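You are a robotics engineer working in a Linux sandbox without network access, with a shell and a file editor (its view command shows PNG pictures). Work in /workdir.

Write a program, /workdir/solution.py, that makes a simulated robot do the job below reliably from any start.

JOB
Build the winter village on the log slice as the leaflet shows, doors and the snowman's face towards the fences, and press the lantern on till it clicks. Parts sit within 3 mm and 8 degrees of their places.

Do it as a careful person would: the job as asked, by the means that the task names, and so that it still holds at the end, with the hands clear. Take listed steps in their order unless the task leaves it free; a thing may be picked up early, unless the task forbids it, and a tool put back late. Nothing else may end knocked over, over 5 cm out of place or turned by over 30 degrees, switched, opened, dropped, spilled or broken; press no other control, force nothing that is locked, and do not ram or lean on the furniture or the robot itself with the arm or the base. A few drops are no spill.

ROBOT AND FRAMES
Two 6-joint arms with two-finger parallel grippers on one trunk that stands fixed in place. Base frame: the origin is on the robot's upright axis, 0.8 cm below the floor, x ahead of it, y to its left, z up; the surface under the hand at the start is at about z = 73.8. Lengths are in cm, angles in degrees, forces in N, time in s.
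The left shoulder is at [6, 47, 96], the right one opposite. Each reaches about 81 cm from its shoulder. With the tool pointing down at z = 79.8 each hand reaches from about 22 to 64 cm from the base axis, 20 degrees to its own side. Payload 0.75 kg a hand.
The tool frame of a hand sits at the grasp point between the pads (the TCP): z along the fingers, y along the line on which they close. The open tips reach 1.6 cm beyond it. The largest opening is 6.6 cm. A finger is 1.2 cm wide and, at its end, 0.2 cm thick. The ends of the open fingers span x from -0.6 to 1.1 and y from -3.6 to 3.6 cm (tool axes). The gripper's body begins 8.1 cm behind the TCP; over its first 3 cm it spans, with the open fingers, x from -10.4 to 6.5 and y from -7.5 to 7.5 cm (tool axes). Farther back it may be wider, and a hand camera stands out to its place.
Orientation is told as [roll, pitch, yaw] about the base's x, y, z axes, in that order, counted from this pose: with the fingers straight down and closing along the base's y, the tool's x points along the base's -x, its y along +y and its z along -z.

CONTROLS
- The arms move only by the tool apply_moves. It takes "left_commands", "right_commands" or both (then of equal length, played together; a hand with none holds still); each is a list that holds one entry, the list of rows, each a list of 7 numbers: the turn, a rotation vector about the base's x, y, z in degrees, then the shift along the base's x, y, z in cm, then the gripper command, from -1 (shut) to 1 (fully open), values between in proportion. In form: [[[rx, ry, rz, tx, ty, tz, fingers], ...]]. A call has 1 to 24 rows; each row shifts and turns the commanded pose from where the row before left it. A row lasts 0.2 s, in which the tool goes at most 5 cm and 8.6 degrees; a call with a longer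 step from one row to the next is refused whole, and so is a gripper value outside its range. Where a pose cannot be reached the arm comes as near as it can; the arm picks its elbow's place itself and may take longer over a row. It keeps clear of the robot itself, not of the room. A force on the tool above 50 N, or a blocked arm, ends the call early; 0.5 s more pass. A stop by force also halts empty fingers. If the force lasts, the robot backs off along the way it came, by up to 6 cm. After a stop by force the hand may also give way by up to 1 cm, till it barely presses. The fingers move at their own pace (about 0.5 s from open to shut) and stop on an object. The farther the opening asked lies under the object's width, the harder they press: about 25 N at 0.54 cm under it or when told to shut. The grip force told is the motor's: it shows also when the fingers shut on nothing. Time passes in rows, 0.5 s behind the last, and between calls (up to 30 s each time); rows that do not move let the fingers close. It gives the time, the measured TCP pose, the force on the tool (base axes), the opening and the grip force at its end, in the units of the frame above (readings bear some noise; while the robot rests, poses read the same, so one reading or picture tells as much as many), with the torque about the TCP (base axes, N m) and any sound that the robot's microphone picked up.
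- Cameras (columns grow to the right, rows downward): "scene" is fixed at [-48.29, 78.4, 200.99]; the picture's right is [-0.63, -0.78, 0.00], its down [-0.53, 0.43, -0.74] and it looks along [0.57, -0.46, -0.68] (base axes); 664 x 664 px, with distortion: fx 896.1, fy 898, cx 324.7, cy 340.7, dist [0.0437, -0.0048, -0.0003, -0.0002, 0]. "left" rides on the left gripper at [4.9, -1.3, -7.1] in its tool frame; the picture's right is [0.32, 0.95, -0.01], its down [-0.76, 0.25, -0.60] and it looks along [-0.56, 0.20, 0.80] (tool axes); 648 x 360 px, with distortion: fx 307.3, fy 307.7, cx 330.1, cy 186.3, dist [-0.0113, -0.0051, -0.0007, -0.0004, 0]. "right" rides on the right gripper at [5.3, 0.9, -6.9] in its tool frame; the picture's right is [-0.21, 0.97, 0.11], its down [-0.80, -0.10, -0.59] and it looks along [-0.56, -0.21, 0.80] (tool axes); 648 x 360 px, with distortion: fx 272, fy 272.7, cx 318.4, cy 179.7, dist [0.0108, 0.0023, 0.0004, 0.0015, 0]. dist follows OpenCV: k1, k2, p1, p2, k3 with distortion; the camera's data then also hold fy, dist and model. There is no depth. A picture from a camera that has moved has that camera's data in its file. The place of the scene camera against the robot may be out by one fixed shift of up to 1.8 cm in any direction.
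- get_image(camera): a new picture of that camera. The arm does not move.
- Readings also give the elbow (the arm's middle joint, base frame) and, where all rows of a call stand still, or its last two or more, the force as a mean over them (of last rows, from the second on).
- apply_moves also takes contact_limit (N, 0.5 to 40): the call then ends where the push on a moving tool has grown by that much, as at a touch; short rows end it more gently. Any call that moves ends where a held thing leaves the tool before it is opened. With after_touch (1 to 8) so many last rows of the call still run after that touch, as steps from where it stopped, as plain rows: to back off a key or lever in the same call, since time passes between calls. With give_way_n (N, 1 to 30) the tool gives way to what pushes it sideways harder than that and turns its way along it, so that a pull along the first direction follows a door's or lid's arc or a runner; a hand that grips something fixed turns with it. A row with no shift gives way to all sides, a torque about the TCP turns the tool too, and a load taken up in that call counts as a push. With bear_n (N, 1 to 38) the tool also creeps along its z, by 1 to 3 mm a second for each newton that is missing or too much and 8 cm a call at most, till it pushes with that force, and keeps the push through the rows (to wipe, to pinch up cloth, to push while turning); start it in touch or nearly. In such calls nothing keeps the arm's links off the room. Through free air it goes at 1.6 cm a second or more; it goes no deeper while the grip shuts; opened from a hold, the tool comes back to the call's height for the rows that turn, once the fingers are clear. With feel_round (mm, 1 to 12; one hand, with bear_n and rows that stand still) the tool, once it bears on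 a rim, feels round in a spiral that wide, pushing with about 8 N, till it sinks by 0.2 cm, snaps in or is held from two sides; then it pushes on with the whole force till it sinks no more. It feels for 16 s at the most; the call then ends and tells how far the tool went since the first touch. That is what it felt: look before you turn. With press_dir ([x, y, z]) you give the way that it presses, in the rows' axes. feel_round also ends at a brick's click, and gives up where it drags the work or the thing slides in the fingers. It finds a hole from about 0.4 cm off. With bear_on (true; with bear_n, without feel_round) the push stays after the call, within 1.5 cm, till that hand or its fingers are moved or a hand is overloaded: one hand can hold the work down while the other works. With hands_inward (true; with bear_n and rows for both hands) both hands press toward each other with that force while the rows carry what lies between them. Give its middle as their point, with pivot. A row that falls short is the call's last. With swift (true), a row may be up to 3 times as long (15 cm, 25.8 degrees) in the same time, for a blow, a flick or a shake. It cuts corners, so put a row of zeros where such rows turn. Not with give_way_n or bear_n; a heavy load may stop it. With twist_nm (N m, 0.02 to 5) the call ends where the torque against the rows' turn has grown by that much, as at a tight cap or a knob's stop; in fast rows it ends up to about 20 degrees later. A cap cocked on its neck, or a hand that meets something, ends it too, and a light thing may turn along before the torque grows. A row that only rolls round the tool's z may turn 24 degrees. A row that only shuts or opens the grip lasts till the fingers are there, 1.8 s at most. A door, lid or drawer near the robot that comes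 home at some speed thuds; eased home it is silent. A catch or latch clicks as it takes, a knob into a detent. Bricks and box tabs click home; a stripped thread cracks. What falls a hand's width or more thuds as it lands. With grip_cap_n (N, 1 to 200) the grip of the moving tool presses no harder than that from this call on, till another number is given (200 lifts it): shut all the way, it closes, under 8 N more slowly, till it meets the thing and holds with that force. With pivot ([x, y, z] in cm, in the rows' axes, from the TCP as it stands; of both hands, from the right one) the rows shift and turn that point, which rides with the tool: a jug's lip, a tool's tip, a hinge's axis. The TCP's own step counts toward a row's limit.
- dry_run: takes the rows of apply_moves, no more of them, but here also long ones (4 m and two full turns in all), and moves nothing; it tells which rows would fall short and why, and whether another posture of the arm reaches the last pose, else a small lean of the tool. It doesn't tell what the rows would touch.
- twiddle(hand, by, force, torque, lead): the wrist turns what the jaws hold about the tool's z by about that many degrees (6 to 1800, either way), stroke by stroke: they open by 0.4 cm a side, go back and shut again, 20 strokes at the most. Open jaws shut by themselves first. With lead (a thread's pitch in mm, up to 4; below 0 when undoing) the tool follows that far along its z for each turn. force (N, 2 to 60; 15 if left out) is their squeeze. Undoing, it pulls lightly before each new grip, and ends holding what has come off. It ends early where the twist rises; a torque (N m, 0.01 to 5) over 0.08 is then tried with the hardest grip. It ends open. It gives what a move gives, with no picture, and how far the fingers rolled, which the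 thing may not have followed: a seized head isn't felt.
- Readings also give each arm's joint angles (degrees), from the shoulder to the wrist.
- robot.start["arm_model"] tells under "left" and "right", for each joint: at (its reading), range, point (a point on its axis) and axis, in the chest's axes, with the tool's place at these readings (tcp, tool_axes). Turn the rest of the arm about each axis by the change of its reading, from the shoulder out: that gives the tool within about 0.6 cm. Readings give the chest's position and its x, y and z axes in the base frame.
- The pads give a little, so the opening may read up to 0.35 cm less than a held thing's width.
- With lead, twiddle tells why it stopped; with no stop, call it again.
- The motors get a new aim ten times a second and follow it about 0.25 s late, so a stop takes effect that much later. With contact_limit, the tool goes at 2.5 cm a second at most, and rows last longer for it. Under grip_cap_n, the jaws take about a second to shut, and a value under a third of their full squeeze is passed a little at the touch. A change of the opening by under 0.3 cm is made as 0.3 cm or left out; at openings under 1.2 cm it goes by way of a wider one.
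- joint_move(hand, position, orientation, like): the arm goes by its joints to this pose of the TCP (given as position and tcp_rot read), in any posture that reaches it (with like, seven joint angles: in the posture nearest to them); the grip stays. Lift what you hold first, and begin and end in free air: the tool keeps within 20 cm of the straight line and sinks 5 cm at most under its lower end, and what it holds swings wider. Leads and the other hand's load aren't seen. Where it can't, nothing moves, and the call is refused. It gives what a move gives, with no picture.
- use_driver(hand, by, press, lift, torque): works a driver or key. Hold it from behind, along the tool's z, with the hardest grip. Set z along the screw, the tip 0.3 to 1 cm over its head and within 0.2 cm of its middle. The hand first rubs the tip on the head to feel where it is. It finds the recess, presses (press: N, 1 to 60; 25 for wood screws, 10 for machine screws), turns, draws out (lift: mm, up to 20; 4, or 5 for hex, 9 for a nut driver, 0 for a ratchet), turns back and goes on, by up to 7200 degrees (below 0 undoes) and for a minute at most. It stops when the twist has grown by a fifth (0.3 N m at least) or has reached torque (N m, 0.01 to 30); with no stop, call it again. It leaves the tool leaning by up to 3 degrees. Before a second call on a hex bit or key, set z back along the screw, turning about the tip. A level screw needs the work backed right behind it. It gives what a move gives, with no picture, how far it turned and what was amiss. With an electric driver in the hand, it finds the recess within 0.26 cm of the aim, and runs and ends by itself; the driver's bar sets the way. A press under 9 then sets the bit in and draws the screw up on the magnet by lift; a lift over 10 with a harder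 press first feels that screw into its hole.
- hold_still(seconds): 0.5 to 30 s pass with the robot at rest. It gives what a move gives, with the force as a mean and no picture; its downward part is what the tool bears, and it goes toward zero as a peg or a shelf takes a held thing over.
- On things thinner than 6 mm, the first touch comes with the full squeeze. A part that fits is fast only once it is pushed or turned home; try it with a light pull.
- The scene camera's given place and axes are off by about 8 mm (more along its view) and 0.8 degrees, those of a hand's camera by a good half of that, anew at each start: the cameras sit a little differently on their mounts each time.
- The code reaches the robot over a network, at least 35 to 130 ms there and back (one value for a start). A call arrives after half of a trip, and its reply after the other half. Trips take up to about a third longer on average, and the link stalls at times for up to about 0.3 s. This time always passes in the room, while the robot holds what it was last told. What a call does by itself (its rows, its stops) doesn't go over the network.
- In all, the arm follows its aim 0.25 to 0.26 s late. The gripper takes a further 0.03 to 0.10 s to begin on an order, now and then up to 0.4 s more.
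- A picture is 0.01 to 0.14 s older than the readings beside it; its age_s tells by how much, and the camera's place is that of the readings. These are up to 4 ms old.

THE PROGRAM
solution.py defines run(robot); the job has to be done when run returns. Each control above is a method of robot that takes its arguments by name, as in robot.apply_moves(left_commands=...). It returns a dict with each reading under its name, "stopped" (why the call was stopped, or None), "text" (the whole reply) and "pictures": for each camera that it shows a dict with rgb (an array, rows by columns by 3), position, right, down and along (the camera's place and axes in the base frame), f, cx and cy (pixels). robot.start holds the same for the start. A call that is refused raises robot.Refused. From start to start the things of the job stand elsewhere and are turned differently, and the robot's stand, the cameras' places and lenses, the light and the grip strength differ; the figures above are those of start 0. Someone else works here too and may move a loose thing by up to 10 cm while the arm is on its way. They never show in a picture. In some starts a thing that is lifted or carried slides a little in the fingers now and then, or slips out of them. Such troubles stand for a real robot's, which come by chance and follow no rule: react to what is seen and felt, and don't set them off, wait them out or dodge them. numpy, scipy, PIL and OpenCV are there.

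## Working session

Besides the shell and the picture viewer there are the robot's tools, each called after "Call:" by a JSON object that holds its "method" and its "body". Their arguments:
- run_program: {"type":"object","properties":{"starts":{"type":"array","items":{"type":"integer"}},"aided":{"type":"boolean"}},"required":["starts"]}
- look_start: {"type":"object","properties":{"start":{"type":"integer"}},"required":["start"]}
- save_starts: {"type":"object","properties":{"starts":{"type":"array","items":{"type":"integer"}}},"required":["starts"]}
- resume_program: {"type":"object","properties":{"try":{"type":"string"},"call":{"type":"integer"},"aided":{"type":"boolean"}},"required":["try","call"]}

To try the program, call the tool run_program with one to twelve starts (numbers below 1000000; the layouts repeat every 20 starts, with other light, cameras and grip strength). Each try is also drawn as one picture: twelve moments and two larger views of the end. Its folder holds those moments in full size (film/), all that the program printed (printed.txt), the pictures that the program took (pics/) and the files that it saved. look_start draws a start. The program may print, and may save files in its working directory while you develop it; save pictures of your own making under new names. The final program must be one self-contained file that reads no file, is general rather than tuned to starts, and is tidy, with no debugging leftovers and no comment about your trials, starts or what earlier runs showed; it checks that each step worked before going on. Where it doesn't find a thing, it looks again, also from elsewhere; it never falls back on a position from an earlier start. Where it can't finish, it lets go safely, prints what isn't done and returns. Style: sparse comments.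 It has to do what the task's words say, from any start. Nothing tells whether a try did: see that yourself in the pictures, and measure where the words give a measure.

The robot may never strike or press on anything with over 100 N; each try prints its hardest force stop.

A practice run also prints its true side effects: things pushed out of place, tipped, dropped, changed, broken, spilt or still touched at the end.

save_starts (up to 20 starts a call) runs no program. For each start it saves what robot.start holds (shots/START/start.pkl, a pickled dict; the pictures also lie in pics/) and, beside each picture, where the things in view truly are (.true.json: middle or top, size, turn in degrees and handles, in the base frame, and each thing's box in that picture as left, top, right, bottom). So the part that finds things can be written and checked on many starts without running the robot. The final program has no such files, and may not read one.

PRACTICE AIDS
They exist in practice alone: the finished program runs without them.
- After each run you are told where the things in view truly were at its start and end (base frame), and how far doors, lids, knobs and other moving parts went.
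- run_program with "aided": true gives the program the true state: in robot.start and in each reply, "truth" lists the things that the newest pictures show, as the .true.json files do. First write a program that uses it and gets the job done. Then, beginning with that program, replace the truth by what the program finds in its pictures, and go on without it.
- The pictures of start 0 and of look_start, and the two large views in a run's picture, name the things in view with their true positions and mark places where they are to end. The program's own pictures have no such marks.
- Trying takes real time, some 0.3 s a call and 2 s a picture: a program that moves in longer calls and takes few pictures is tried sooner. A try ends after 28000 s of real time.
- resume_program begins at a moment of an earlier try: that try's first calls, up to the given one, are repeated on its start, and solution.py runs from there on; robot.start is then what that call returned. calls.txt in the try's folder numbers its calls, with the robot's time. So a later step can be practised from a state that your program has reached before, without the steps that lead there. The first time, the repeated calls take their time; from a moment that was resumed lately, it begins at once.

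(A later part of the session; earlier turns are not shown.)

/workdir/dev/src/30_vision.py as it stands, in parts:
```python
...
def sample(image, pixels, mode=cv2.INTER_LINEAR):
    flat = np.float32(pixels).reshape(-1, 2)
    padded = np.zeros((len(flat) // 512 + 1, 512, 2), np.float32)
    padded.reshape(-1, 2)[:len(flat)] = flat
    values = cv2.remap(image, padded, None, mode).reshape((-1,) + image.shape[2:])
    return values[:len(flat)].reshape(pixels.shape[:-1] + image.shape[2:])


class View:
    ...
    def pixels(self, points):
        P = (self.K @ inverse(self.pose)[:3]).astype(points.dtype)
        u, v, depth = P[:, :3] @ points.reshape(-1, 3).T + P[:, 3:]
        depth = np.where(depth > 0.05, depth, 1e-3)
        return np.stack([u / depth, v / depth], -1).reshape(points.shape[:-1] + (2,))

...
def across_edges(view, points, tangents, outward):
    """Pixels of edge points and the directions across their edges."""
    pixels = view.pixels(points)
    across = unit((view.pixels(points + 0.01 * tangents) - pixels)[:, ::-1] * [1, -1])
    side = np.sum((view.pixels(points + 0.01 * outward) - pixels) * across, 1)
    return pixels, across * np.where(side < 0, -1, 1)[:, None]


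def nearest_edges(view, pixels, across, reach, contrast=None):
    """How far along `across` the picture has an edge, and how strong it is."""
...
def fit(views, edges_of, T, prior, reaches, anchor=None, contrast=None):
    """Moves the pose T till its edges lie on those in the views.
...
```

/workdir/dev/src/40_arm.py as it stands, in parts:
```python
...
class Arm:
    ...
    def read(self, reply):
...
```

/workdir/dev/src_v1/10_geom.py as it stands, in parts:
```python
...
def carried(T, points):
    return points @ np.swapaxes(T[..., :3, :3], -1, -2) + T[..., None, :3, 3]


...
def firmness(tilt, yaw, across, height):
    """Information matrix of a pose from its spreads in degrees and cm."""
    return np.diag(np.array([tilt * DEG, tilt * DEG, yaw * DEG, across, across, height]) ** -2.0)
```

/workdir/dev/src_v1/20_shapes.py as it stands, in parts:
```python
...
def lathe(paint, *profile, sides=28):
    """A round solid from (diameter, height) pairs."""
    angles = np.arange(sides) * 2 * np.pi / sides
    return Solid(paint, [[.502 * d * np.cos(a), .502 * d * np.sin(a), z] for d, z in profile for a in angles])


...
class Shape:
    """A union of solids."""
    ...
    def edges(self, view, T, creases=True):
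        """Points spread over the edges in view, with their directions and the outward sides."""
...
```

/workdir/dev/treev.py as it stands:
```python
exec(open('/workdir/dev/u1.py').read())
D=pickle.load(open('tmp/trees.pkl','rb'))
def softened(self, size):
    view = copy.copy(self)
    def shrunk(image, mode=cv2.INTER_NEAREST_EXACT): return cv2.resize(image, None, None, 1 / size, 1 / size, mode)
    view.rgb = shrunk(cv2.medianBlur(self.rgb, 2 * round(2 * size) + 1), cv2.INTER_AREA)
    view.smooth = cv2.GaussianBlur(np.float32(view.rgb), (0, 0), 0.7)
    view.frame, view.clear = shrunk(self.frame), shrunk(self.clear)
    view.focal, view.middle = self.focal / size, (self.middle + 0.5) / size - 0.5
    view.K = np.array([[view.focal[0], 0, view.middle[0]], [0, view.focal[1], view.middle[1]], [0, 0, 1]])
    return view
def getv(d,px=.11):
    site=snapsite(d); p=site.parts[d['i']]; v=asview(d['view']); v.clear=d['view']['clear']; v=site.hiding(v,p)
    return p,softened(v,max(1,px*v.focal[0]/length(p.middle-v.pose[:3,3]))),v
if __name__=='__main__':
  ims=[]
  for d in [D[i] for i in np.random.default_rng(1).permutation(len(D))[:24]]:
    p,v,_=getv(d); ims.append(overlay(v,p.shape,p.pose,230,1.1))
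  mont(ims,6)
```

View /workdir/tmp/a.jpg

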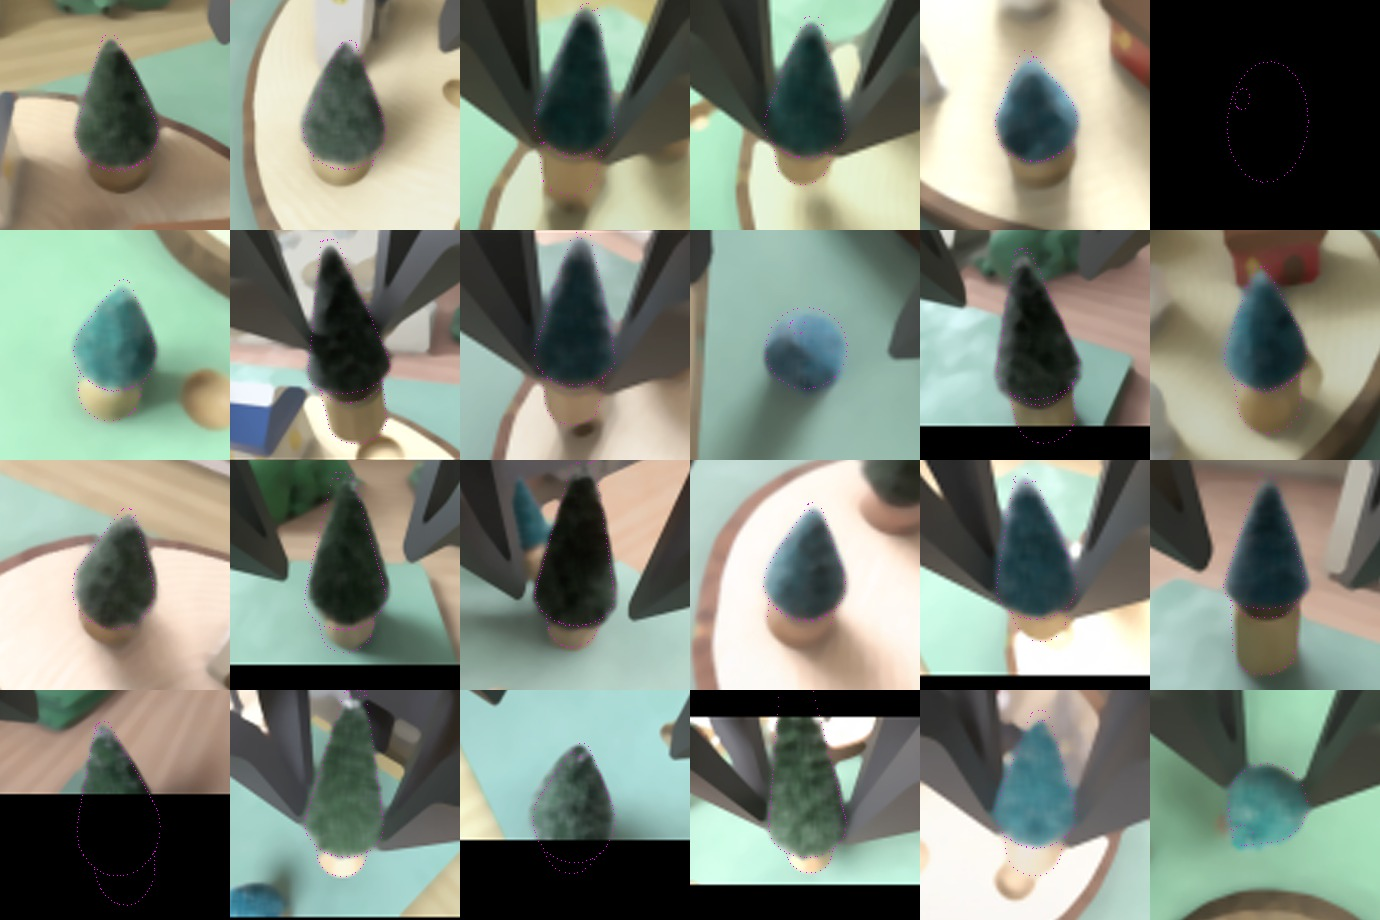

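```bash
cd /workdir && cat > tmp/t2.py <<'EOF'
__name__='x'; exec(open('dev/treev.py').read())
nm=sys.argv[1]
DD=[d for d in D if d['parts'][d['i']][0]==nm]; V=[getv(d)[:2] for d in DD]
keep=[i for i,(p,v) in enumerate(V) if sample(v.frame,v.pixels(carried(p.pose,p.shape.skin[:100]))).mean()>.9][::2]; V=[V[i] for i in keep]
foot=dict(fir=3.02,spruce=2.42)[nm]
def mk(x): return Shape(lathe('wood', (foot - .16, 0), (foot, .1), (foot, 2.55)), lathe('fir',(x[0]*.78,x[1]-x[4]),(x[0],x[1]),(x[2],x[3])))
def score(x):
    sh=mk(x); tot=0
    for p,v in V:
        T=fit([v],sh.edges,p.pose,firmness(.4,1,.08,.02),[3,2])[0]
        px,ac=across_edges(v,*sh.edges(v,T,False)); ok=sample(v.clear,px,cv2.INTER_NEAREST)>0; g,s=nearest_edges(v,px[ok],ac[ok],3)
        tot+=np.sum(np.exp(-(g/.7)**2)*(s>5))/(ok.sum()+10)
    return tot/len(V)
x=np.array(dict(fir=[3.8,3.45,.57,8.85,.4],spruce=[2.85,3.1,.43,6.8,.3])[nm]); best=score(x); print(len(V),best)
for step in (.15,.1,.07,.04):
    for i in range(5):
        for sg in (1,-1):
            while True:
                y=x.copy(); y[i]+=sg*step; s=score(y) if y.min()>.02 else 0
                if s<=best: break
                x,best=y,s
    print(nm,x,best)
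EOF
(python3 tmp/t2.py fir > tmp/p1.txt 2>&1 & python3 tmp/t2.py spruce > tmp/p2.txt 2>&1; wait); cat tmp/p1.txt tmp/p2.txt
```

```text
89 0.4591542164594337
fir [3.95 3.45 0.42 9.   0.4 ] 0.4835967648517814
fir [3.95 3.45 0.42 8.9  0.4 ] 0.4838572433742281
fir [3.95 3.52 0.42 8.83 0.47] 0.48780108519855025
fir [3.95 3.52 0.42 8.83 0.43] 0.48802102137928416
112 0.4473396381978196
spruce [2.85 3.1  0.28 6.95 0.15] 0.4523441461175738
spruce [2.85 3.1  0.28 6.85 0.15] 0.4547162312637282
spruce [2.92 3.1  0.28 6.85 0.22] 0.457808181536531
spruce [2.88 3.14 0.28 6.85 0.22] 0.46063514739327227
```

```bash
cd /workdir && dev/nt 013_start3 505 612 | head -70
```

```text
 505 track lantern met 0.54 judge 0.00 [ 0.27 -0.19 0.62 0.2 0.04 -0.2 ]
 507 track lantern met 0.68 judge 0.08 [ 0.28 -0.12 0.26 -0.08 0.01 -0.55]
 509 gripped 1.50 miss [ 0.85 -2.12 1.27] [ 0.66 -0.19 0.78]
 512 hold met 0.82 slid 0.82 w 1.50 [ 0.05 0.42 -0.01 -0.06 0.17 0.07] [-0.6 -4.45 -0.04 1. -0.19 -4.89]
 515 hold met 0.89 slid 0.90 w 1.50 [0.01 0.69 0.01 0.04 0.24 0.11] [-0.42 0.33 0.15 -0.23 0.09 0.47]
 515 track lamp post met 0.80 judge 1.09 [-0.01 0.05 0. 0.01 -0.09 0. ]
 517 hold met 0.58 slid 0.88 w 1.50 [ 0.24 -0.38 -0. -0.48 0.05 0.14] [-0.52 -1.29 0.04 -1.95 0.42 2.58]
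 517 SLID
 517 track lamp post met 0.84 judge 1.27 [-0.02 -0.06 0. -0.06 -0.14 0.04]
 519 hold met 0.90 slid 0.91 w 1.50 [-0.03 -0.12 -0.01 -0.05 -0.04 0.01] [ 0.01 -0.07 0.04 -0.09 -0.01 0.12]
 519 track lamp post met 0.85 judge 0.95 [-0.01 -0.02 0. 0.1 -0.15 0.08]
 519 at mouth [0.55 0.67 5.21] [0.55 0.67 5.21] way [0.02 1. ] [-0.58 -0.27 -0.1 ]
 520 pecked [ 0.55 1.2 -1.44] [-7.8 9.5 1.3]
 521 pecked [ 0.58 1.83 -3.64] [ 4.8 -3.7 8.9]
 522 down [1.98 3.25 4.03] [ 1.5 -0.9 11.5]
 523 wiggled [ 3.53 4.15 -3.89] [-8.4 6.1 8.8]
 524 hold met 0.86 slid 0.90 w 1.50 [ 0.05 -0.24 -0.01 -0.09 -0.02 -0.02] [ 0.18 -0.16 0.05 0.02 -0.07 -0.1 ]
 526 hold met 0.91 slid 0.84 w 1.50 [-0.12 -0.35 0.01 -0.16 0.02 0. ] [-1.21 2.02 0.03 1.53 0.39 -1.31]
 526 track lamp post met 0.80 judge 1.13 [-0.12 -0.01 0. -0.06 0.25 -0.04]
 528 hold met 0.91 slid 0.91 w 1.50 [-0.14 -0.26 0.02 -0.11 0.03 -0.03] [-0.23 -0.08 0.13 -0.11 0.06 0.16]
 528 track lamp post met 0.82 judge 0.90 [ 0. 0.02 -0. -0.1 -0.1 0.04]
 530 hold met 0.89 slid 0.90 w 1.50 [-0.16 -0.22 -0.01 -0.06 0.01 -0.07] [-0.29 -0. -0.06 0.01 0.04 -0.02]
 530 track lamp post met 0.79 judge 0.95 [-0.01 -0.08 -0.01 -0. -0.06 0.09]
 531 at mouth [-0.93 -2.01 3.91] [ 0.89 -0.3 2.98] way [0.02 1. ] [-0.13 0.19 0.14]
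 532 pecked [ 0.5 1.34 -0.7 ] [ 0.2 -0.6 3.8]
 533 pecked [ 1.03 1.56 -3.32] [ 2. -0.1 4.2]
 534 down [ 2.37 1.41 -0.2 ] [ 2. -0.6 3.9]
 535 hold met 0.87 slid 0.88 w 1.50 [-0.07 -0.04 0.01 -0.06 -0.05 -0.01] [-0.1 -0.13 0.02 -0.1 0. 0.1 ]
 535 RESULT lantern attempt 1
 541 track lantern met 0.76 judge 1.34 [ 0.3 -0.13 -0.64 -0.86 2.08 0.31]
 541 sits lantern [-0.22 0.29 0.04] tilt 0.47 turned 1.04
 541 sits lantern [-0.22 0.29 0.04] tilt 0.47 turned 1.04
 543 track lantern met 0.82 judge 1.28 [ 0. -0.03 -0. -0.29 -0.11 -0.2 ]
 545 track lantern met 0.79 judge 1.33 [-0.07 -0.04 -0.01 0.3 -0.06 -0.22]
 548 press [ 0.44 -1.14 2.23] [-0.3 0.2 7.1] 0.80
 549 press [ 0.65 -1.84 1.4 ] [ 2.9 -2.93 11.44] 0.86
 550 press [-1.14 -0.17 -0.15] [ 3.65 -3.46 14.49] 1.06
 551 press [-1.56 0.26 -0.14] [ 1.91 -2.39 16.89] 1.06
 552 SAYS heard: snap
 552 press [-1.14 0.36 -1.24] [-6.09 4.81 17.13] 1.02
 559 track lantern met 0.23 judge 0.00 [-1.02 0.61 -0.07 0.25 -0.44 0.85]
 570 search lantern 16 0.12 (array([38.69, 16.28, 76.72]), np.float64(0.9999999800215537))
 570 refit 0.26 0.42 [ -7.11 -24.92 10.82 10.17 -2.44 11.45] 0.07
 570 refit 0.36 0.58 [34.83 1.82 4.24 -2.97 14.86 11.91] 0.59
 581 search lantern 4 0.17 (array([38.65, 16.01, 76.74]), np.float64(0.9999994528979634))
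 581 refit 0.25 0.46 [-14.01 -7.31 13.47 9.44 -8.23 3.67] 0.00
 581 refit 0.52 0.57 [-17.68 1.82 -5.5 0.38 -0.99 2.13] 0.61
 581 sits lantern [-8.1 -3. 8.37] tilt 35.23 turned 3.69
 586 track lamp post met 0.46 judge 0.31 [-2.45 2.83 -0.38 -0.35 0.96 0.63]
 597 search lamp post 16 0.58 (array([40.8 , 16.44, 76.07]), np.float64(0.9999982252503835))
 597 refit 0.46 0.86 [-11.65 -1.16 -3.79 0.03 -1.73 0.49] 0.51
 597 refit 0.47 0.84 [-11.32 -1.55 -6.76 0.02 -1.77 1.12] 0.48
 608 search lamp post 4 0.79 (array([40.81, 16.45, 76.1 ]), np.float64(0.9999963217918725))
 608 refit 0.44 0.83 [-11.73 -0.82 0.63 0.07 -1.71 0.55] 0.87
 608 refit 0.83 0.85 [ 0.03 -0.35 -1.95 -0.02 -0.02 0.01] 0.91
 608 sits lamp post [-4.84 -1.47 1.09] tilt 11.45 turned 1.13
 608 PLAN lamp post left cost 10.21 grip 0 lean -5.00 
 611 track lamp post met 0.73 judge 0.55 [-0.1 -0.06 1.01 -0.08 0.93 0.06]
```

```bash
cd /workdir && wc -l dev/src/*.py dev/rec.py && cat dev/src/10_geom.py dev/src/20_shapes.py dev/src/25_parts.py
```

```text
  104 dev/src/10_geom.py
   87 dev/src/20_shapes.py
   62 dev/src/25_parts.py
  238 dev/src/30_vision.py
  156 dev/src/35_find.py
  184 dev/src/40_arm.py
  307 dev/src/45_site.py
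  199 dev/src/50_survey.py
  155 dev/src/55_plan.py
  311 dev/src/60_handle.py
   33 dev/rec.py
 1836 total
"""Builds the winter village on the log slice.

The arms are calibrated against the slice, every part is found by fitting its shape to the hand
cameras' pictures, and each step of the leaflet is checked before the next one begins.
Lengths are in cm and angles in radians; poses are 4 x 4 matrices in the base frame.
"""
import collections
import copy
import functools
import itertools

import cv2
import numpy as np
from scipy.spatial import ConvexHull
from scipy.spatial.transform import Rotation

DEG = np.pi / 180
UP = np.array([0.0, 0.0, 1.0])


class Unfinished(Exception):
    """The job cannot go on."""


# ---------------------------------------------------------------- geometry

def turn(axis, angle):
    angle = np.asarray(angle, float)
    i, j = (axis + 1) % 3, (axis + 2) % 3
    T = np.tile(np.eye(4), angle.shape + (1, 1))
    T[..., i, i] = T[..., j, j] = np.cos(angle)
    T[..., j, i] = np.sin(angle)
    T[..., i, j] = -T[..., j, i]
    return T


def shift(v):
    v = np.asarray(v, float)
    T = np.tile(np.eye(4), v.shape[:-1] + (1, 1))
    T[..., :3, 3] = v
    return T


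def raised(T, height):
    return shift(height * UP) @ T


def motion(v):
    """The pose with rotation vector v[:3] and position v[3:]."""
    v = np.asarray(v, float)
    T = shift(v[..., 3:])
    T[..., :3, :3] = Rotation.from_rotvec(v[..., :3]).as_matrix()
    return T


def inverse(T):
    out = np.zeros_like(T)
    out[..., :3, :3] = np.swapaxes(T[..., :3, :3], -1, -2)
    out[..., :3, 3:] = -out[..., :3, :3] @ T[..., :3, 3:]
    out[..., 3, 3] = 1
    return out


def nudged(T, v):
    """T turned about its own origin by v[:3] and shifted by v[3:], in the outer axes."""
    out = motion(v)
    out[..., :3, :3] = out[..., :3, :3] @ T[..., :3, :3]
    out[..., :3, 3] += T[..., :3, 3]
    return out


def change(A, B):
    """The v for which nudged(A, v) is B."""
    R = B[..., :3, :3] @ np.swapaxes(A[..., :3, :3], -1, -2)
    return np.concatenate([Rotation.from_matrix(R).as_rotvec(), B[..., :3, 3] - A[..., :3, 3]], -1)


def carried(T, points):
    return points @ np.swapaxes(T[..., :3, :3], -1, -2) + T[..., None, :3, 3]


def length(v):
    return np.sqrt(np.sum(np.square(v), -1))


def unit(v):
    return v / (length(v)[..., None] + 1e-12)


def wrap(angle, period=2 * np.pi):
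    return (angle + period / 2) % period - period / 2


def heading(T):
    return np.arctan2(T[..., 1, 0], T[..., 0, 0])


def grid(*axes):
    return np.stack(np.meshgrid(*axes, indexing='ij'), -1).reshape(-1, len(axes)).astype(float)


def firmness(tilt, yaw, across, height):
    """Information matrix of a pose from its spreads in degrees and cm."""
    return np.diag(np.array([tilt * DEG, tilt * DEG, yaw * DEG, across, across, height]) ** -2.0)


# ---------------------------------------------------------------- shapes

class Solid:
    """A convex piece of one colour."""

    def __init__(self, paint, corners):
        corners = np.array(corners, float)
        hull = ConvexHull(corners)
        self.paint, self.corners, self.triangles = paint, corners[hull.vertices], corners[hull.simplices]
        self.normals = hull.equations[:, :3]
        self.planes = np.unique(hull.equations.round(5), axis=0)
        face, slot = np.nonzero(hull.neighbors > np.arange(len(hull.neighbors))[:, None])
        sides = hull.equations[np.c_[face, hull.neighbors[face, slot]]]
        bent = np.sum(sides[:, 0, :3] * sides[:, 1, :3], 1) < 0.9995
        self.sides = sides[bent]
        self.ends = corners[hull.simplices[face[:, None], (slot[:, None] + [1, 2]) % 3]][bent]


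def box(paint, long, wide, low, high, x=0.0, y=0.0):
    return Solid(paint, grid([x - long / 2, x + long / 2], [y - wide / 2, y + wide / 2], [low, high]))


def lathe(paint, *profile, sides=28):
    """A round solid from (diameter, height) pairs."""
    angles = np.arange(sides) * 2 * np.pi / sides
    return Solid(paint, [[.502 * d * np.cos(a), .502 * d * np.sin(a), z] for d, z in profile for a in angles])


def globe(paint, across, middle, low, high, sides=28):
    """A ball, cut off at two heights."""
    angles = np.linspace(*np.arcsin(np.clip(np.subtract([low, high], middle) * 2 / across, -.99, .99)), sides // 3 + 2)
    return lathe(paint, *zip(1.003 * across * np.cos(angles), middle + across / 2 * np.sin(angles)), sides=sides)


class Shape:
    """A union of solids."""

    def __init__(self, *solids):
        self.solids = solids
        self.corners, self.planes, self.sides, self.ends = (
            np.concatenate([getattr(solid, name) for solid in solids]) for name in ('corners', 'planes', 'sides', 'ends'))
        self.firsts = np.cumsum([0] + [len(solid.planes) for solid in solids[:-1]])
        self.sharp = np.sum(self.sides[:, 0, :3] * self.sides[:, 1, :3], 1) < 0.6
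        self.low, self.high = self.corners.min(0), self.corners.max(0)
        self.middle = self.high[2] / 2 * UP
        self.skin, self.normals, self.paints = self.surface(1500)

    def surface(self, count):
        """Points scattered over the surface, with their normals and paints."""
        triangles = np.concatenate([solid.triangles for solid in self.solids])
        normals = np.concatenate([solid.normals for solid in self.solids])
        paints = np.concatenate([[solid.paint] * len(solid.normals) for solid in self.solids])
        areas = length(np.cross(triangles[:, 1] - triangles[:, 0], triangles[:, 2] - triangles[:, 0]))
        random = np.random.default_rng(0)
        index = random.choice(len(areas), count, p=areas / areas.sum())
        points = np.einsum('nk,nkj->nj', random.dirichlet(np.ones(3), count), triangles[index])
        outer = self.distance(points) > -0.002
        return points[outer], normals[index][outer], paints[index][outer]

    def distance(self, points):
        """Roughly how far points lie outside."""
        return np.maximum.reduceat(points @ self.planes[:, :3].T + self.planes[:, 3], self.firsts, -1).min(-1)

    def hides(self, eye, points, skin=0.015):
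        start = self.planes @ np.r_[eye, 1] + skin
        slope = (points - eye) @ self.planes[:, :3].T + 1e-12
        share = -start / slope
        enter = np.maximum.reduceat(np.where(slope < 0, share, 0), self.firsts, 1)
        leave = np.minimum.reduceat(np.where(slope > 0, share, 1), self.firsts, 1)
        return np.any(enter < np.minimum(leave, 1), 1)

    def edges(self, view, T, creases=True):
        """Points spread over the edges in view, with their directions and the outward sides."""
        eye = carried(inverse(T), view.pose[None, :3, 3])[0]
        front = self.sides @ np.r_[eye, 1] > 0
        chosen = (front[:, 0] != front[:, 1]) | (self.sharp & front[:, 0] & creases)
        ends, outward = self.ends[chosen], self.sides[chosen, :, :3].sum(1)
        pixels = np.clip(view.pixels(carried(T, ends)), -200, 900)
        run = np.r_[0, np.cumsum(length(pixels[:, 1] - pixels[:, 0]) + 1e-6)]
        at = np.interp(np.arange(1, run[-1], max(2, run[-1] / 300)), run, np.arange(len(run)))
        index = at.astype(int)
        along = ends[index, 1] - ends[index, 0]
        points = ends[index, 0] + (at - index)[:, None] * along
        seen = ~self.hides(eye, points) & (carried(T, points)[:, 2] > view.floor)
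        return carried(T, points[seen]), unit(along[seen]) @ T[:3, :3].T, outward[index][seen] @ T[:3, :3].T


# ---------------------------------------------------------------- the kit

def house(paint, long, wide, high, tenon, door, windows):
    """Door and windows are (wall, place along it, width, bottom, top); wall 0 faces -y."""
    solids = [box(paint, long, wide, 0, high), tenon]
    for colour, (wall, x, across, low, top) in [('door', door)] + [('window', window) for window in windows]:
        pane = box(colour, across, 0.1, low, top, x, 0.045 - (long if wall % 2 else wide) / 2)
        solids.append(Solid(colour, carried(turn(2, wall * np.pi / 2), pane.corners)))
    return Shape(*solids)


def gable(paint, long, *profile):
    return Solid(paint, [[x * long / 2, y * wide / 2, z] for wide, z in profile for x in (-1, 1) for y in (-1, 1)])


def roof(paint, long, wide):
    return Shape(gable(paint, long, (wide, 0), (wide, .9), (.36 * wide, 2.25)),
                 gable('white', long + .11, (.38 * wide, 2.25), (.02, 3.05)))


def tree(paint, foot, crown, low, high):
    return Shape(lathe('wood', (foot - .16, 0), (foot, .1), (foot, 2.55)), lathe(paint, (crown, low), (.15 * crown, high)))


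def picket(x):
    return Solid('white', carried(shift([x, 0, 0]) @ turn(2, np.pi / 2), gable('white', .6, (.84, .9), (.84, 3.8), (0, 4.3)).corners))


def face():
    nose = lathe('carrot', (.44, 1.1), (.08, 2.0), sides=8).corners
    eye = globe('black', .24, 0, -1, 1, sides=8).corners
    return [Solid('carrot', carried(shift(1.45 * UP) @ turn(0, np.pi / 2), nose)),
            Solid('black', eye + [-.42, -1.08, 1.85]), Solid('black', eye + [.42, -1.08, 1.85])]


SHAPES = {
    'fence': Shape(box('white', 5.6, 1.4, 0, 1), box('white', 5.6, .56, 2.7, 3.3), *map(picket, (-2.31, -.77, .77, 2.31))),
    'cottage': house('red', 4.19, 3.19, 3.8, box('wood', 2.18, 1.18, 3.7, 4.5), (0, .82, 1.05, .68, 2.8),
                     [(wall, x, .78, 1.82, 3.08) for wall, x in ((0, -1.23), (1, 0), (2, -1.23), (2, 1.23), (3, 0))]),
    'church': house('white', 4.99, 3.59, 4.4, box('wood', 2.95, 1.57, 4.3, 5.1), (0, 0, 1.1, .65, 2.85),
                    [(wall, x, .95, 2, 3.55) for wall in (0, 2) for x in (-1.47, 1.47)]
                    + [(wall, 0, 1.05, 2.15, 3.65) for wall in (1, 3)]),
    'tower': house('white', 2.8, 2.8, 8.5, lathe('wood', (1, 8.4), (1, 9.08), (.76, 9.2)), (0, 0, 1.1, .62, 2.7),
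                   [(wall, 0, 1.05, 6.25, 7.8) for wall in range(4)]),
    'spire': Shape(lathe('blue', (2.88, 0), (2.88, 1.1), (.28, 4.52)), globe('yellow', .54, 4.7, 4.4, 5, sides=8)),
    'brown roof': roof('brown', 4.8, 4),
    'blue roof': roof('blue', 5.6, 4.4),
    'snowman body': Shape(lathe('white', (2.45, 0), (2.59, .1), (2.59, 1.6)), globe('white', 3.5, 2.37, 1.1, 4),
                          lathe('wood', (.8, 3.9), (.8, 4.58), (.57, 4.7))),
    'snowman head': Shape(lathe('red', (2, 0), (2.18, .1), (2.18, .42), (2, .52)), globe('white', 2.5, 1.4, .4, 2.48),
                          lathe('white', (2, .4), (2, .8)), lathe('wood', (.6, 2.4), (.6, 2.96), (.39, 3.07)), *face()),
    'hat': Shape(lathe('black', (2.3, 0), (2.41, .07), (2.41, .16), (2.3, .22)), lathe('red', (1.63, .1), (1.63, .6)),
                 lathe('black', (1.56, .2), (1.63, 1.78))),
    'lamp post': Shape(lathe('black', (1.96, 0), (2.11, .1), (2.11, 1.2), (1.2, 1.6)), lathe('black', (1.2, 1), (1.2, 5.82)),
                       lathe('black', (.6, 5.7), (.6, 6.5), (.4, 6.6))),
    'lantern': Shape(lathe('black', (1.45, 0), (1.6, .08), (1.6, .2)), lathe('yellow', (1.57, .1), (1.57, 1.73)),
                     lathe('black', (1.82, 1.72), (.2, 2.52))),
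    'spruce': tree('teal', 2.42, 2.85, 3.05, 6.8),
    'fir': tree('fir', 3.02, 3.8, 3.35, 8.85),
}
```

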